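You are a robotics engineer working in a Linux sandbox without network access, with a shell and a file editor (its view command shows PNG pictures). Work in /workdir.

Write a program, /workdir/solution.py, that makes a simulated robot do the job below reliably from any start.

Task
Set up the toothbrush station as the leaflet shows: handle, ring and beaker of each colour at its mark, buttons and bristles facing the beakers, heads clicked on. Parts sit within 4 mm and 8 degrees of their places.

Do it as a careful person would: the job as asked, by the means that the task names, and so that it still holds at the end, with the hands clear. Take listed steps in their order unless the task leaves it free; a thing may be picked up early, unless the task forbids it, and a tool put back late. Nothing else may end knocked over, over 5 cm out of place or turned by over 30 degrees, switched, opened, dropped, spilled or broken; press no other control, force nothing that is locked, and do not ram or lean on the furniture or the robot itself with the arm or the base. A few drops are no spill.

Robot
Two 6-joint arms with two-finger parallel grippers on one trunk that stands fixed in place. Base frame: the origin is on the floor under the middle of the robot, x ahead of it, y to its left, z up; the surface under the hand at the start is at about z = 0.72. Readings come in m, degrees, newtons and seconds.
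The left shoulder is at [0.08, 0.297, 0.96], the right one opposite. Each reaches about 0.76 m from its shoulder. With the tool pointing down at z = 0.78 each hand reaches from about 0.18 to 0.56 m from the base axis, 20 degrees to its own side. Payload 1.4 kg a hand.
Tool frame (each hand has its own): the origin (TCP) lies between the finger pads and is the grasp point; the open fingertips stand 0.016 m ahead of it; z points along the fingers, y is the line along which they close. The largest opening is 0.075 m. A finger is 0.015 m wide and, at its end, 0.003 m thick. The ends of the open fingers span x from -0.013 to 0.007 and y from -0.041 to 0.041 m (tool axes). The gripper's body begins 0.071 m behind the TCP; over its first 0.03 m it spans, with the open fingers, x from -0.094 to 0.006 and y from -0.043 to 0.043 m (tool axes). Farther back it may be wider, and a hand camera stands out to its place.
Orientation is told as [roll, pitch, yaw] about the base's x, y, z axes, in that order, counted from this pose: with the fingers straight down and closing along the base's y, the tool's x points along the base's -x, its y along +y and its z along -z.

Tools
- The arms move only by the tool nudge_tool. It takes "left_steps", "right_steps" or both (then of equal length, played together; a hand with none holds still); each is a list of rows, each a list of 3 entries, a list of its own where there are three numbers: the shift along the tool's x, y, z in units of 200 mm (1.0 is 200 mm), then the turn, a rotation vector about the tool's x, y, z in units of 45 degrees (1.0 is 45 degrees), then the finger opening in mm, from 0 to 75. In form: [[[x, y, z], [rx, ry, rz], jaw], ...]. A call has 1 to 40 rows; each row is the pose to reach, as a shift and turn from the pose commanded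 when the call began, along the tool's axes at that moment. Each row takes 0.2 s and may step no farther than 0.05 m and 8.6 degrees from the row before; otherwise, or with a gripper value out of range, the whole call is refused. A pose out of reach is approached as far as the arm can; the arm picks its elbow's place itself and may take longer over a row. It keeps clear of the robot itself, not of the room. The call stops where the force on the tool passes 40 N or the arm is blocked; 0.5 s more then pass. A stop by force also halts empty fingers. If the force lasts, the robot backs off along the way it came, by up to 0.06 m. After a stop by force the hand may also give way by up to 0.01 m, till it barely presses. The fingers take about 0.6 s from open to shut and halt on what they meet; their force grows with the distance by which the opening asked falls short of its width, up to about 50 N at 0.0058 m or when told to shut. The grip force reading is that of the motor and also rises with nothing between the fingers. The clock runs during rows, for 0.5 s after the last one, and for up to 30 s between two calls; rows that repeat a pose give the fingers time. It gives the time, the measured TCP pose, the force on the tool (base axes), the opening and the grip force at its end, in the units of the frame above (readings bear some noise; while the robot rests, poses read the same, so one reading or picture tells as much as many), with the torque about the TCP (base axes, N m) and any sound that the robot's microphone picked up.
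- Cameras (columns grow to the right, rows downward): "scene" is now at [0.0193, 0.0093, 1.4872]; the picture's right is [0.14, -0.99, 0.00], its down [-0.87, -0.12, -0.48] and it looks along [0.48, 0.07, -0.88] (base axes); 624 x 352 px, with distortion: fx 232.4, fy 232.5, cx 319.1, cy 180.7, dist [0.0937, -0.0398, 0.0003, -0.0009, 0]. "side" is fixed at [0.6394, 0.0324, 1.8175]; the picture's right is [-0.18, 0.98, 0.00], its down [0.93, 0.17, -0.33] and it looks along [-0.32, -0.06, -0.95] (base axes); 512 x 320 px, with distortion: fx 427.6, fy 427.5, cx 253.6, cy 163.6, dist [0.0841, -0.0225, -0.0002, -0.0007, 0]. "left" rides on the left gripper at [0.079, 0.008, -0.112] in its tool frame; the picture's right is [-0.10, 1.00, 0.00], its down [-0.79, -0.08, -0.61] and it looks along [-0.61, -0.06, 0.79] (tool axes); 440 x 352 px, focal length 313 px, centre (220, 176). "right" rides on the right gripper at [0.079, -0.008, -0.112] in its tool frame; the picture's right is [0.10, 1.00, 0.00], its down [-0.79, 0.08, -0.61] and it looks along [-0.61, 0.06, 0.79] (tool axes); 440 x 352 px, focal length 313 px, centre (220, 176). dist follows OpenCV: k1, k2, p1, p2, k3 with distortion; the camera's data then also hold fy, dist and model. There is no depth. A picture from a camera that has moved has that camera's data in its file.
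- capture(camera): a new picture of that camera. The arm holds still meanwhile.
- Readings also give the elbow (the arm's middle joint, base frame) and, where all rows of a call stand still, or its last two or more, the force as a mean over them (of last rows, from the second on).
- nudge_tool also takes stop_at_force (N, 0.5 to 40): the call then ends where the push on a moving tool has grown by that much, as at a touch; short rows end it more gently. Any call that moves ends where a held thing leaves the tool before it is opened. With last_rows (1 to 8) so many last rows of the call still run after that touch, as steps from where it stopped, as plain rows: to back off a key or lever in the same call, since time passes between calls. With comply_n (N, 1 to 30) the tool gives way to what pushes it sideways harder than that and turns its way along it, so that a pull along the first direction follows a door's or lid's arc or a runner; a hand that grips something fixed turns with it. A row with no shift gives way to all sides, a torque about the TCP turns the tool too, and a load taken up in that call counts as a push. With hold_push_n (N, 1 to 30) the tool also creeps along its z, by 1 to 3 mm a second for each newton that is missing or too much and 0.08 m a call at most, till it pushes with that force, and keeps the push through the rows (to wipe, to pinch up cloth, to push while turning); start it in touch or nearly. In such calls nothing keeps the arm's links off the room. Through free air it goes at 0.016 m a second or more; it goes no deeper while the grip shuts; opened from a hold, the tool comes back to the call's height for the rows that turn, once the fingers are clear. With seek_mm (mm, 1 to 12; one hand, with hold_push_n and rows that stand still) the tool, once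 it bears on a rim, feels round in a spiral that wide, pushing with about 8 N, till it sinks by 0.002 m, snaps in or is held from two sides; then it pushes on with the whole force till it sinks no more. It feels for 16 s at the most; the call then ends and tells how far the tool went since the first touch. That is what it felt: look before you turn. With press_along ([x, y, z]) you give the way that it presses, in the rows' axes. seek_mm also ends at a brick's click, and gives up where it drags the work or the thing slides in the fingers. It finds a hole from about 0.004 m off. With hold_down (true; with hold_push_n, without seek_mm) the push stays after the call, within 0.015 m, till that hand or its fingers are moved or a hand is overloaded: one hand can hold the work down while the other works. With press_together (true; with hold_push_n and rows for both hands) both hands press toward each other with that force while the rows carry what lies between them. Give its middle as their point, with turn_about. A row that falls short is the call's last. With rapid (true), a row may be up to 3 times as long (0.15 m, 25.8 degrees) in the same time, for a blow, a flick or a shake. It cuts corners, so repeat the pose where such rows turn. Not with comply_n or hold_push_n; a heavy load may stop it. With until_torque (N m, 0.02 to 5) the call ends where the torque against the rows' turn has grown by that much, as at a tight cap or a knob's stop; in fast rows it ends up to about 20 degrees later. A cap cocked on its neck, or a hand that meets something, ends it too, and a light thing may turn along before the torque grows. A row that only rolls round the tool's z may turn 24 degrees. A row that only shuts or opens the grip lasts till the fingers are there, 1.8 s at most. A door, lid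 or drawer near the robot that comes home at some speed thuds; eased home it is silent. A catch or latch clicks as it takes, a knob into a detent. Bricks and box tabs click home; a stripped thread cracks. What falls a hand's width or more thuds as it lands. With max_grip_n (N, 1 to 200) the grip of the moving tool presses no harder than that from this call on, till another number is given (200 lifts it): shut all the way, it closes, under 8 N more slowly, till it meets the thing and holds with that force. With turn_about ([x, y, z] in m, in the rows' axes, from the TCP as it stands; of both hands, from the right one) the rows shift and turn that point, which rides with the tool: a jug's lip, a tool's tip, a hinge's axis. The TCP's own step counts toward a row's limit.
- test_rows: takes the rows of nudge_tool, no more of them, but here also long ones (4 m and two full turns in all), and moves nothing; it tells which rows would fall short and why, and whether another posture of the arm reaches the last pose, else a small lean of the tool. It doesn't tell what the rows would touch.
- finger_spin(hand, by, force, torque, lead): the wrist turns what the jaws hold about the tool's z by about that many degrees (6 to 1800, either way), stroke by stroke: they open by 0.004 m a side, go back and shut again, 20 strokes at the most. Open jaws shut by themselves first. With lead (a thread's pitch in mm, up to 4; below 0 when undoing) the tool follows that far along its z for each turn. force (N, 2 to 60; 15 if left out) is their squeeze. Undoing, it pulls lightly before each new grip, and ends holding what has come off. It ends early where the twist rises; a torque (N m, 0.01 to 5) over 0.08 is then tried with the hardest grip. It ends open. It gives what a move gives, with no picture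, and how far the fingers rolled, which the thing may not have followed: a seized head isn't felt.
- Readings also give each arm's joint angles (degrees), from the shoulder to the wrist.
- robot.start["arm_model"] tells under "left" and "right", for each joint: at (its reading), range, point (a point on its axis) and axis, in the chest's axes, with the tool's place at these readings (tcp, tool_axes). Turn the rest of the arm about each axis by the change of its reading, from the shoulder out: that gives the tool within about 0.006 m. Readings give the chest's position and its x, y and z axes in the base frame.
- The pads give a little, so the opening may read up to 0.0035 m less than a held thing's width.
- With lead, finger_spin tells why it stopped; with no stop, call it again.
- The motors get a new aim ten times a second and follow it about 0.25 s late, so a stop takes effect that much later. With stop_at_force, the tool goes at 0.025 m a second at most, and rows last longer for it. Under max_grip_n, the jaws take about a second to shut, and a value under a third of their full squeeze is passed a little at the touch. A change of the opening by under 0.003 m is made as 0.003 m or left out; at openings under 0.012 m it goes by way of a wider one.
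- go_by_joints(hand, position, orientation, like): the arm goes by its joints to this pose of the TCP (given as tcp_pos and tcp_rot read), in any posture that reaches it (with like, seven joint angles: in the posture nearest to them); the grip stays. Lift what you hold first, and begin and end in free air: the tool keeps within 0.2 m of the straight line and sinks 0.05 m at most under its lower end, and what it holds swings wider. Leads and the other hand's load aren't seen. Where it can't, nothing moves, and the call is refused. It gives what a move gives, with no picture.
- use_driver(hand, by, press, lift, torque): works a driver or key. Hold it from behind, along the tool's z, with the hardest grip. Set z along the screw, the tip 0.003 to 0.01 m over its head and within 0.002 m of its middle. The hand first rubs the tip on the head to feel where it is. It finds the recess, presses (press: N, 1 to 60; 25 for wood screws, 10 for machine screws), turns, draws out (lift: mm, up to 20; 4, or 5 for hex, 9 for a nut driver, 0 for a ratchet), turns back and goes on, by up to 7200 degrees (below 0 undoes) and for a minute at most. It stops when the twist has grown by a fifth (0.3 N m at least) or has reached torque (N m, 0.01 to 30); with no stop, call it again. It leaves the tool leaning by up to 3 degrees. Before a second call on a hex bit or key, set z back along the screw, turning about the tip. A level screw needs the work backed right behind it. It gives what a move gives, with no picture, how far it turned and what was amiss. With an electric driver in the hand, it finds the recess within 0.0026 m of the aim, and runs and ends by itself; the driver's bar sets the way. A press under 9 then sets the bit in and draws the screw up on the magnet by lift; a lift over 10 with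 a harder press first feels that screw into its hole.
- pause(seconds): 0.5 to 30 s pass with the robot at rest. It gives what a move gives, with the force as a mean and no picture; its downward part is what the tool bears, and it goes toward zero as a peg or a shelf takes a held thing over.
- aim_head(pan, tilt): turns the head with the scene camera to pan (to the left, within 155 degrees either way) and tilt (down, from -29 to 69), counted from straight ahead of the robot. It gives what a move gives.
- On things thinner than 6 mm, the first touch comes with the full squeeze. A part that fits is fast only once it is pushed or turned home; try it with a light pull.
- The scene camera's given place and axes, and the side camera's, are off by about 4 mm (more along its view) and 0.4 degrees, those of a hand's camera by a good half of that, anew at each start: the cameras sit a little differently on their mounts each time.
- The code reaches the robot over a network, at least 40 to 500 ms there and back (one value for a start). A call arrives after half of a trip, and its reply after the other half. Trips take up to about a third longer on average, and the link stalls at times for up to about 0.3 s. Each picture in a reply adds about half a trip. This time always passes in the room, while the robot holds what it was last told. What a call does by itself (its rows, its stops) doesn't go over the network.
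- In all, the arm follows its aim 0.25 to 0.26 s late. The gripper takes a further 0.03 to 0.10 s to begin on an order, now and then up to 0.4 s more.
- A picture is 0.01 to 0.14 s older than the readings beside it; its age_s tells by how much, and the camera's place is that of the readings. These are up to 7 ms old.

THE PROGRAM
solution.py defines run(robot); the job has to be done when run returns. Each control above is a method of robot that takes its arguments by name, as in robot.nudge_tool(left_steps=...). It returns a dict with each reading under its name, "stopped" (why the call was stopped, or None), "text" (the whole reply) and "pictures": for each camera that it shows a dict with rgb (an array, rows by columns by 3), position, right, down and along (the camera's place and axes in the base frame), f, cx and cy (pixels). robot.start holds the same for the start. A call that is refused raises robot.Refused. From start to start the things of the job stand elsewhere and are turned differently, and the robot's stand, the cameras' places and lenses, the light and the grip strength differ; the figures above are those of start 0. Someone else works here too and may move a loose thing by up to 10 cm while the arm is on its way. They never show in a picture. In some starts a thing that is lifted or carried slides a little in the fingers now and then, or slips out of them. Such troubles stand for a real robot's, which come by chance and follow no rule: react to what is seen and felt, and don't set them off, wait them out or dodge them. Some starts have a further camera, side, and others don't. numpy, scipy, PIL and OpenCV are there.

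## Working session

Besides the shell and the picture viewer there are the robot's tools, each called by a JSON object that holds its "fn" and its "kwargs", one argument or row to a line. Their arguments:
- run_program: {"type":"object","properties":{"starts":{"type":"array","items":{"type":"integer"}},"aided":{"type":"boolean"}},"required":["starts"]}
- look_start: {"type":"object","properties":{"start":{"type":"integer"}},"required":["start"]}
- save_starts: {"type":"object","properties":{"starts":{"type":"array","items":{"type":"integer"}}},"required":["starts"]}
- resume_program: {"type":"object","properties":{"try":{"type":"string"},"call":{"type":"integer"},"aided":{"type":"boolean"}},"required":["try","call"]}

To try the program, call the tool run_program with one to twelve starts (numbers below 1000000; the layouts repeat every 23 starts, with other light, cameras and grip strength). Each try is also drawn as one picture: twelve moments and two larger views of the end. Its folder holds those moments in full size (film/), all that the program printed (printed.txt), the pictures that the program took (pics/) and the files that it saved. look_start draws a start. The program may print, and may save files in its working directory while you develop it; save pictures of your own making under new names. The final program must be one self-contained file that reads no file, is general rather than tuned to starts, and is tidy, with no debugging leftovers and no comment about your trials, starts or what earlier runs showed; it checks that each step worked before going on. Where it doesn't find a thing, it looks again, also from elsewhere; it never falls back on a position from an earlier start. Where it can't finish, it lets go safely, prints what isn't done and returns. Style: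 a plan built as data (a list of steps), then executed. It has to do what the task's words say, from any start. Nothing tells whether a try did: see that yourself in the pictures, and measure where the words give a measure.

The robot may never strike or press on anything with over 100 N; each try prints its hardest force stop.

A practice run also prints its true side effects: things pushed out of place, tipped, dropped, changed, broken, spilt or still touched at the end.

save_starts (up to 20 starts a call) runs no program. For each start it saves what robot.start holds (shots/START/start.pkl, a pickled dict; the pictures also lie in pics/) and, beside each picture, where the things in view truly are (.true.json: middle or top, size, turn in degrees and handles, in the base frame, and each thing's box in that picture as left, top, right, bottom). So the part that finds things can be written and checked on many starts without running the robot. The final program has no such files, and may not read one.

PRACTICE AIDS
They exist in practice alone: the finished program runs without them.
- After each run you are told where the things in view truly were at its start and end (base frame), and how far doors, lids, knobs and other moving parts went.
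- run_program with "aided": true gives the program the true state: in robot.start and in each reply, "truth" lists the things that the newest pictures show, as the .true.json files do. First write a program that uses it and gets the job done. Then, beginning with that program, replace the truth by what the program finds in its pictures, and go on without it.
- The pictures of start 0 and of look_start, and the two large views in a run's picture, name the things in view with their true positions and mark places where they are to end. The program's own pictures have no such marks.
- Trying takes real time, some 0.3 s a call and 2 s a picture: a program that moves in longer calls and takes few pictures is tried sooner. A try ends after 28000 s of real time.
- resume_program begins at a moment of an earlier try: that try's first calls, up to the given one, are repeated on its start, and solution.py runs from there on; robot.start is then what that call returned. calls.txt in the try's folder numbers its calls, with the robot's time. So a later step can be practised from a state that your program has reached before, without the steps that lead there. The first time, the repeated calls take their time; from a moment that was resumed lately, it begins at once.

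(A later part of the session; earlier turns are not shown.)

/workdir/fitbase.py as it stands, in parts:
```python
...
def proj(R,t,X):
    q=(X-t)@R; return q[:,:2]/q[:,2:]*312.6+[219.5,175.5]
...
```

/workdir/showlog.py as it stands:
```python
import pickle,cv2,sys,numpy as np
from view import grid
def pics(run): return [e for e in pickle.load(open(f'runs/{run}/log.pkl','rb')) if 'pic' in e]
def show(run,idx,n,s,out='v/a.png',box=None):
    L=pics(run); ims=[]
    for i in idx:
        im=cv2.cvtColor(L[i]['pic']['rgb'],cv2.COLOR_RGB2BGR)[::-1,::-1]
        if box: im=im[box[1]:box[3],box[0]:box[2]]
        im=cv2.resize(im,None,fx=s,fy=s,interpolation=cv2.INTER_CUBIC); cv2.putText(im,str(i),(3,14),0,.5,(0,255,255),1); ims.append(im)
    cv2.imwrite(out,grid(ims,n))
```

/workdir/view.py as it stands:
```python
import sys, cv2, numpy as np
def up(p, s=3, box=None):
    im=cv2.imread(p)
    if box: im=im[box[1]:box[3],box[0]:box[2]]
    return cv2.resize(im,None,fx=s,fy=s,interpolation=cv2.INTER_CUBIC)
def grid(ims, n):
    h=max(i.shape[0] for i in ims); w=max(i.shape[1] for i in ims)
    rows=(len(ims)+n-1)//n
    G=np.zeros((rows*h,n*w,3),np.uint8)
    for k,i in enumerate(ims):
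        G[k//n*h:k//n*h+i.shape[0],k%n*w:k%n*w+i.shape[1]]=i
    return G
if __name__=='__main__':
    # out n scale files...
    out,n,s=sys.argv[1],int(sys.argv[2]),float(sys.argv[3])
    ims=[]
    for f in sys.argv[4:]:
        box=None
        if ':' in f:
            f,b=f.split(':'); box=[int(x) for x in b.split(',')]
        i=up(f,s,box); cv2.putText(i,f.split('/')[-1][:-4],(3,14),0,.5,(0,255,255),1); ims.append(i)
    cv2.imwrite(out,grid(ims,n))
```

View /workdir/v/a.png

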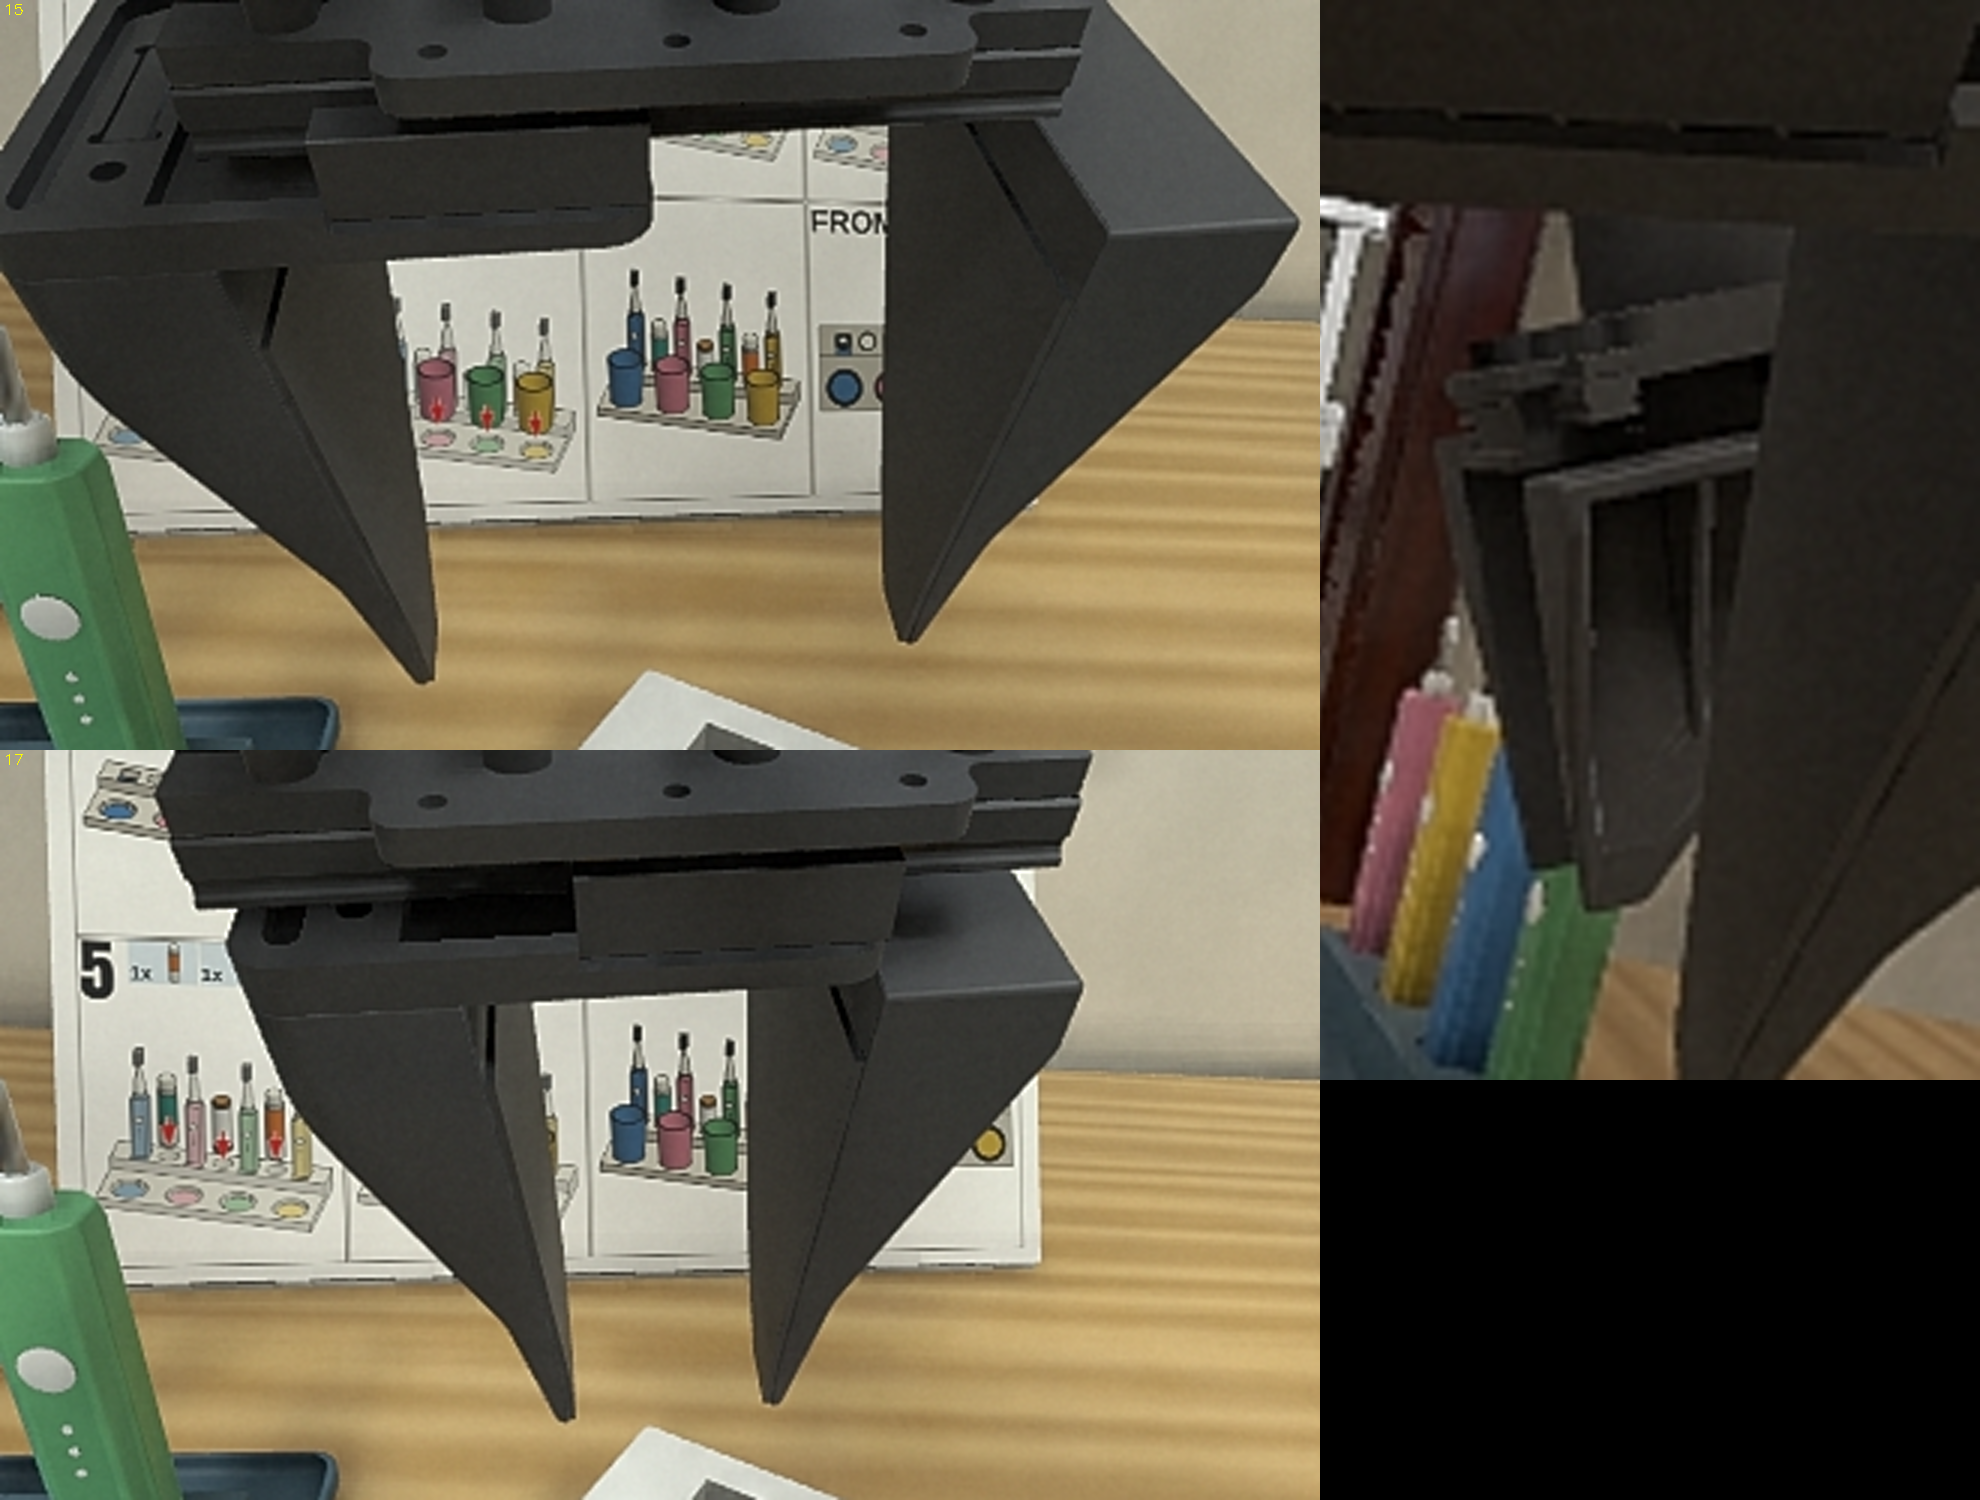

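```bash
cd /workdir; cat > /tmp/a.py <<'E'
import numpy as np
np.set_printoptions(precision=1,suppress=True)
c=np.array([.0795,.0078,-.112]); al=np.array([-.6088,-.06,.791]); ri=np.array([-.098,.9952,0]); dn=np.cross(al,ri)
def ray(p):
    u=440-p[0]/3; v=352-p[1]/3; d=ri*(u-220)/312.6+dn*(v-176)/312.6+al; return d/np.linalg.norm(d)
def tri(a,b,s):
    A=np.zeros((3,3));B=np.zeros(3)
    for p,w in ((a,.075),(b,.0302)):
        d=ray(p); o=c-[0,s*w/2,0]; M=np.eye(3)-np.outer(d,d); A+=M;B+=M@o
    return np.linalg.solve(A,B)*1000*[1,s,1]
for n,a,b in (('tip',(907,643),(772,654)),('kink',(985,540),(833,553)),('up',(1258,290),(1060,295)),('corner',(1299,222),(1083,234)),('inbase',(1110,233),(888,247)),('infront',(1072,293),(864,308)),('back',(886,590),(753,605))): print('-',n,tri(a,b,-1))
for n,a,b in (('tip',(425,684),(566,671)),('kink',(342,592),(507,575)),('up',(75,380),(292,350)),('infront',(265,348),(491,325)),('back',(437,620),(574,605)),('backtop',(387,262),(533,253)),('plate',(650,225),(879,218))): print('+',n,tri(a,b,1))
E
python3 /tmp/a.py
```

```text
- tip [ 4.6  2.8 21.2]
- kink [ 2.8  9.6 -3.4]
- up [  2.7  28.  -47.1]
- corner [  4.3  26.6 -56.4]
- inbase [  4.4   6.8 -56.4]
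- infront [  3.9   5.9 -48.7]
- back [-3.2  0.6 17.6]
+ tip [ 4.5  0.5 21.1]
+ kink [ 4.2  6.4 -5.8]
+ up [  1.9  23.6 -45.2]
+ infront [  4.7   2.3 -49.7]
+ back [-5.7 -1.5 18.1]
+ backtop [-44.7   0.3 -22.9]
+ plate [  2.  -36.4 -58.4]
```

```bash
cd /workdir; cat > /tmp/a.py <<'E'
import pickle,cv2,numpy as np,json,glob,sys
sys.path.insert(0,'/workdir')
np.set_printoptions(precision=2,suppress=True,linewidth=200)
from showlog import pics
def hsv(c):
    h=cv2.cvtColor(np.array(c,'f4').reshape(1,1,3)/255,cv2.COLOR_RGB2HSV)[0,0]; return '%3.0f/%.2f/%.2f'%tuple(h)
def at(e,pts,s=2.2,off=(0,0)):
    im=cv2.blur(e['pic']['rgb'][::-1,::-1].astype('f4'),(3,3)); return {k:hsv(im[int((p[1]-off[1])/s),int((p[0]-off[0])/s)]) for k,p in pts.items()}
L=pics('008_start1')
print(at(L[2],dict(yel=(1240,660),yelside=(1190,600),blue=(1440,620),blueside=(1400,560),green=(1570,560),pink=(985,650),wood=(1330,600),tray=(1650,660),rackside=(1500,720),base=(1800,560),leaf=(1300,260),wall=(1050,350),fing=(1750,300),head=(1805,740)),off=(968,0)))
L=pics('008_start0')
print(at(L[9],dict(orange=(215,580),orangeside=(175,560),mint=(760,610),capshade=(205,430),cap=(785,470),wood=(500,500),tray=(580,700),green=(100,740),wall=(560,250),leaf=(370,460))))
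print(at(L[13],dict(pink=(1250,700),pinkin=(1230,560),yel=(1660,730),yelin=(1670,600),blue=(1570,520),green=(1340,480),tray=(1450,650),wood=(1850,500),base=(1020,470),sand=(1230,440),cap=(1235,480)),off=(968,0)))
import fitbase as fb
L=[e for e in pickle.load(open('runs/006_start1/log.pkl','rb')) if e['tag']=='view']
V=pickle.load(open('v/views1.pkl','rb'))
from scipy.spatial.transform import Rotation as Rot
Rb=Rot.from_euler('z',-121,degrees=True).as_matrix()
for e,v in list(zip(L,V))[::4]:
    X=np.array([(x,-.028,.016) for x in (-.074,0,.074)]+[(x,-.028,.01) for x in (-.111,-.037,.037,.111)])@Rb.T+[.38,-.003,.72]
    uv=fb.proj(v[3],v[4],X).astype(int); im=cv2.blur(e['pic']['rgb'].astype('f4'),(5,5))
    print(e['h'],[hsv(im[y,x]) if 0<=x<440 and 0<=y<352 else '-' for x,y in uv])
for s in range(23):
    d=pickle.load(open(f'shots/{s}/start.pkl','rb')); out=[]
    for c in ('left','right','scene'):
        im=cv2.blur(d['pictures'][c]['rgb'].astype('f4'),(3,3)); H=cv2.cvtColor(im/255,cv2.COLOR_RGB2HSV)
        wood=(abs(H[...,0]-36)<15)&(H[...,1]>.35)&(H[...,2]>.3); tray=(abs(H[...,0]-200)<30)&(H[...,1]>.15)&(H[...,2]>.15)
        out.append(c[0]+' wood '+hsv(np.median(im[wood],0))+' tray '+(hsv(np.median(im[tray],0)) if tray.sum()>500 else '-'*13))
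    print(s,' | '.join(out))
E
python3 /tmp/a.py
```

```text
{'yel': ' 50/0.68/0.53', 'yelside': ' 39/0.56/0.53', 'blue': '208/0.63/0.48', 'blueside': '202/0.31/0.27', 'green': '131/0.39/0.38', 'pink': '345/0.36/0.64', 'wood': ' 38/0.48/0.55', 'tray': '200/0.30/0.37', 'rackside': '196/0.35/0.25', 'base': ' 75/0.05/0.73', 'leaf': ' 63/0.06/0.80', 'wall': ' 47/0.16/0.57', 'fing': ' 80/0.08/0.15', 'head': '120/0.05/0.37'}
{'orange': ' 28/0.83/0.52', 'orangeside': ' 25/0.63/0.48', 'mint': '171/0.64/0.41', 'capshade': ' 45/0.17/0.39', 'cap': ' 40/0.11/0.62', 'wood': ' 34/0.55/0.65', 'tray': '193/0.22/0.45', 'green': '123/0.41/0.29', 'wall': ' 37/0.25/0.65', 'leaf': ' 36/0.15/0.76'}
{'pink': '354/0.41/0.65', 'pinkin': '351/0.48/0.29', 'yel': ' 43/0.75/0.65', 'yelin': ' 42/0.83/0.42', 'blue': '208/0.61/0.29', 'green': '121/0.36/0.31', 'tray': '198/0.23/0.37', 'wood': ' 35/0.54/0.74', 'base': ' 35/0.15/0.54', 'sand': '272/0.28/0.34', 'cap': ' 32/0.45/0.33'}
left [' 74/0.04/0.84', ' 75/0.05/0.80', ' 75/0.05/0.80', '208/0.54/0.71', '344/0.32/0.82', '132/0.38/0.61', ' 49/0.66/0.85']
left [' 78/0.04/0.84', ' 73/0.05/0.85', ' 74/0.05/0.86', '208/0.55/0.71', '343/0.33/0.78', '132/0.39/0.67', ' 49/0.64/0.91']
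left [' 79/0.05/0.85', ' 72/0.05/0.78', ' 77/0.05/0.83', '207/0.57/0.71', '344/0.33/0.81', '132/0.38/0.63', '-']
left [' 69/0.05/0.70', ' 72/0.05/0.80', ' 73/0.05/0.81', ' 44/0.12/0.26', '344/0.34/0.70', '132/0.39/0.63', '-']
left [' 81/0.05/0.87', ' 74/0.05/0.81', ' 71/0.05/0.81', '207/0.54/0.75', '344/0.32/0.81', '131/0.38/0.61', ' 49/0.66/0.83']
right [' 32/0.26/0.25', ' 33/0.13/0.89', '-', '224/0.02/0.25', '351/0.38/0.83', '120/0.32/0.68', '-']
right [' 33/0.15/0.78', ' 35/0.13/0.85', ' 34/0.13/0.86', '208/0.53/0.55', '351/0.38/0.81', '119/0.33/0.61', '-']
right [' 32/0.15/0.83', ' 33/0.12/0.90', '-', '209/0.36/0.43', '351/0.37/0.88', '121/0.31/0.69', '-']
right [' 31/0.14/0.82', ' 33/0.13/0.91', ' 32/0.13/0.90', '207/0.52/0.60', '351/0.37/0.88', '119/0.32/0.69', '-']
right [' 32/0.13/0.89', ' 34/0.14/0.88', ' 34/0.12/0.92', '207/0.49/0.68', '352/0.37/0.86', '119/0.32/0.67', ' 46/0.68/0.95']
0 l wood  32/0.54/0.54 tray 196/0.21/0.32 | r wood  35/0.51/0.69 tray 196/0.26/0.34 | s wood  33/0.52/0.62 tray 198/0.22/0.33
1 l wood  39/0.47/0.66 tray 199/0.30/0.42 | r wood  34/0.52/0.73 tray 197/0.24/0.34 | s wood  35/0.52/0.70 tray 197/0.22/0.37
2 l wood  36/0.50/0.55 tray 194/0.26/0.32 | r wood  36/0.51/0.53 tray 192/0.21/0.29 | s wood  34/0.50/0.62 tray 196/0.23/0.36
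3 l wood  37/0.54/0.64 tray 190/0.21/0.38 | r wood  37/0.52/0.79 tray 191/0.24/0.36 | s wood  35/0.54/0.81 tray 189/0.20/0.41
4 l wood  38/0.46/0.54 tray 200/0.30/0.31 | r wood  36/0.48/0.69 tray 198/0.27/0.37 | s wood  39/0.45/0.55 tray 199/0.33/0.34
5 l wood  34/0.56/0.58 tray 193/0.19/0.40 | r wood  34/0.55/0.75 tray 193/0.20/0.33 | s wood  33/0.54/0.66 tray 197/0.20/0.39
6 l wood  36/0.55/0.64 tray 182/0.17/0.34 | r wood  36/0.54/0.65 tray 185/0.19/0.31 | s wood  37/0.54/0.63 tray 184/0.21/0.35
7 l wood  36/0.52/0.68 tray 196/0.23/0.42 | r wood  40/0.47/0.69 tray 194/0.29/0.34 | s wood  38/0.48/0.70 tray 196/0.26/0.40
8 l wood  36/0.55/0.69 tray 177/0.18/0.43 | r wood  36/0.55/0.66 tray 187/0.21/0.35 | s wood  36/0.56/0.71 tray 176/0.17/0.43
9 l wood  40/0.46/0.60 tray 196/0.32/0.41 | r wood  35/0.53/0.55 tray 196/0.24/0.31 | s wood  35/0.53/0.65 tray 191/0.22/0.38
10 l wood  36/0.52/0.64 tray 192/0.23/0.42 | r wood  36/0.53/0.61 tray 188/0.21/0.33 | s wood  36/0.53/0.61 tray 190/0.22/0.37
11 l wood  36/0.45/0.72 tray 202/0.28/0.50 | r wood  35/0.49/0.76 tray 202/0.30/0.34 | s wood  36/0.46/0.66 tray 203/0.29/0.39
12 l wood  37/0.48/0.76 tray 196/0.27/0.49 | r wood  35/0.52/0.63 tray 196/0.21/0.35 | s wood  40/0.46/0.64 tray 198/0.31/0.43
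13 l wood  36/0.51/0.83 tray 193/0.23/0.54 | r wood  37/0.50/0.76 tray 192/0.23/0.37 | s wood  38/0.49/0.76 tray 193/0.23/0.44
14 l wood  37/0.48/0.65 tray 200/0.30/0.45 | r wood  39/0.49/0.65 tray 196/0.32/0.29 | s wood  37/0.50/0.61 tray 194/0.26/0.32
15 l wood  36/0.51/0.72 tray 192/0.22/0.43 | r wood  35/0.53/0.72 tray 193/0.22/0.35 | s wood  35/0.52/0.71 tray 195/0.21/0.38
16 l wood  37/0.51/0.70 tray 189/0.23/0.44 | r wood  34/0.55/0.85 tray 188/0.19/0.34 | s wood  38/0.50/0.58 tray 190/0.24/0.35
17 l wood  38/0.44/0.67 tray 204/0.33/0.48 | r wood  35/0.46/0.74 tray 203/0.29/0.41 | s wood  40/0.43/0.61 tray 204/0.34/0.40
18 l wood  36/0.52/0.63 tray 191/0.24/0.38 | r wood  38/0.49/0.62 tray 194/0.27/0.33 | s wood  39/0.48/0.63 tray 194/0.28/0.37
19 l wood  35/0.52/0.57 tray 188/0.22/0.31 | r wood  37/0.53/0.65 tray 188/0.26/0.30 | s wood  33/0.57/0.57 tray 186/0.19/0.28
20 l wood  37/0.48/0.65 tray 198/0.27/0.43 | r wood  34/0.54/0.72 tray 194/0.21/0.29 | s wood  34/0.52/0.72 tray 194/0.21/0.38
21 l wood  36/0.53/0.64 tray 181/0.19/0.38 | r wood  39/0.48/0.61 tray 194/0.30/0.34 | s wood  35/0.54/0.56 tray 186/0.19/0.31
22 l wood  40/0.47/0.62 tray 196/0.29/0.41 | r wood  39/0.48/0.69 tray 195/0.27/0.39 | s wood  39/0.49/0.58 tray 193/0.28/0.36
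```

```bash
cd /workdir; ls; cat kin.py devlib.py; ls runs
```

```text
anakin.py
devlib.py
fitbase.py
kin.py
pics
runs
shots
showlog.py
solution.py
start0
v
view.py
import numpy as np
from scipy.spatial.transform import Rotation as Rot
R0=np.diag([-1.,1,-1])
def rpy(r,p,y): return Rot.from_euler('xyz',[r,p,y],degrees=True).as_matrix()@R0
def to_rpy(R): return Rot.from_matrix(R@R0).as_euler('xyz',degrees=True)
def fk(m,q,chest=np.array([0,0,.96])):
    R=np.eye(3); t=np.zeros(3); pts=[]
    for a,p,ax,qq in zip(m['at'],m['point'],m['axis'],q):
        p=np.array(p); pts.append(R@p+t+chest)
        Ri=Rot.from_rotvec(np.array(ax)*np.radians(qq-a)).as_matrix()
        t=t+R@(p-Ri@p); R=R@Ri
    return R@np.array(m['tcp'])+t+chest, R@np.array(m['tool_axes']).T, pts
L1,L2,L3=0.264,0.2522,0.0742
WOFF=np.array([-0.0438,0,-0.1662])
def ik(hand,p,R):
    s=1 if hand=='left' else -1
    W=p+R@WOFF-np.array([0.06,0.3*s,0.96])
    az=np.arctan2(W[1],W[0]); e=np.array([np.cos(az),np.sin(az),0]); n=np.array([-e[1],e[0],0])
    z=R[:,2]; zn=z@n; d=z-zn*n; d/=np.linalg.norm(d)
    J=W-L3*d; r=J@e-0.02; h=J[2]; D=np.hypot(r,h)
    c=(D*D-L1*L1-L2*L2)/(2*L1*L2)
    if abs(c)>1: return None
    b=np.arccos(c); q2=np.arctan2(r,h)-np.arctan2(L2*np.sin(b),L1+L2*np.cos(b))
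    tot=np.arctan2(d@e,d[2])%(2*np.pi)
    q3=np.degrees(b)+13.77; q2=np.degrees(q2); q4=np.degrees(tot)-q2-q3
    a5=np.cross(d,n)
    q5=90+s*np.degrees(np.arcsin(zn))
    q6=np.degrees(np.arctan2(-np.cross(a5,-R[:,0])@z,a5@-R[:,0]))*s
    return np.array([-s*np.degrees(az),q2,0,q3,q4,q5,q6]),D
import pickle
LOG=[]
class Arm:
    def __init__(s,robot,h):
        s.robot,s.h=robot,h; s.take(robot.start); s.cp,s.cR=s.p.copy(),s.R.copy(); s.jaw=75
    def take(s,r):
        h=s.h; s.r=r; s.p=np.array(r[h+'_tcp_pos']); s.R=rpy(*r[h+'_tcp_rot']); s.q=np.array(r[h+'_joint angles']); s.F=np.array(r[h+'_contact_force'])
    def rec(s,tag,r):
        s.take(r); LOG.append(dict(tag=tag,h=s.h,cp=s.cp.copy(),cR=s.cR.copy(),r=r)); return r
    def go(s,p,R):
        r=s.robot.go_by_joints(hand=s.h,position=[float(x) for x in p],orientation=[float(x) for x in to_rpy(R)])
        s.cp,s.cR=np.array(p,float),R; return s.rec('go',r)
    def rows(s,poses,tag='rows',**kw):
        rows=[[ [float(x) for x in s.cR.T@(p-s.cp)/.2],[float(x) for x in Rot.from_matrix(s.cR.T@R).as_rotvec(degrees=True)/45],float(s.jaw)] for p,R in poses]
        r=s.robot.nudge_tool(**{s.h+'_steps':rows},**kw)
        s.cp,s.cR=np.array(poses[-1][0],float),poses[-1][1]
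        if r['stopped']: print('STOP',r['stopped'])
        return s.rec(tag,r)
    def line(s,p,R=None,step=.03,hold=0,tag='line',**kw):
        R=s.cR if R is None else R; p=np.array(p,float)
        rv=Rot.from_matrix(s.cR.T@R).as_rotvec()
        n=int(max(1,np.ceil(np.linalg.norm(p-s.cp)/step),np.ceil(np.degrees(np.linalg.norm(rv))/7)))
        P=[(s.cp+(p-s.cp)*k/n,s.cR@Rot.from_rotvec(rv*k/n).as_matrix()) for k in range(1,n+1)]
        return s.rows(P+[P[-1]]*hold,tag,**kw)
    def grip(s,jaw,**kw):
        s.jaw=jaw; return s.rows([(s.cp,s.cR)],'grip',**kw)
    def cap(s,tag='cap'):
        r=s.robot.capture(camera=s.h); LOG.append(dict(tag=tag,h=s.h,cp=s.cp.copy(),cR=s.cR.copy(),r=s.r,pic=r['pictures'][s.h],truth=r.get('truth'))); return r
    def show(s,t=''):
        r=s.r;h=s.h
        print(t,np.round(s.p*1000,1),r[h+'_tcp_rot'],'err',np.round((s.p-s.cp)*1000,1),'F',s.F,'w',r[h+'_width'],r[h+'_finger_force'],r['stopped'],r.get('sound',''))
LIM=np.array([[-148,173],[-88,118],[-1,1],[20,175],[-86,86],[4,176],[-116,116]])
def ok(h,p,R):
    a=ik(h,np.array(p),R)
    return a is not None and (a[0]>=LIM[:,0]).all() and (a[0]<=LIM[:,1]).all()
CAMP={'left':np.array([.079,.008,-.112]),'right':np.array([.079,-.008,-.112])}
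def look_pose(target,dist,yaw,pitch,h,up=14):
    R=rpy(0,-pitch,yaw); a=np.radians(37.6-up); d=R@np.array([-np.sin(a),0,np.cos(a)])
    return np.array(target)-dist*d-R@CAMP[h],R
def truth(r,name):
    for t in r['truth']:
        if name in t['name']: return t
def dump(): pickle.dump(LOG,open('log.pkl','wb'))
002_start1
004_start1
005_start1
006_start1
007_start0
007_start10
008_start0
008_start1
```

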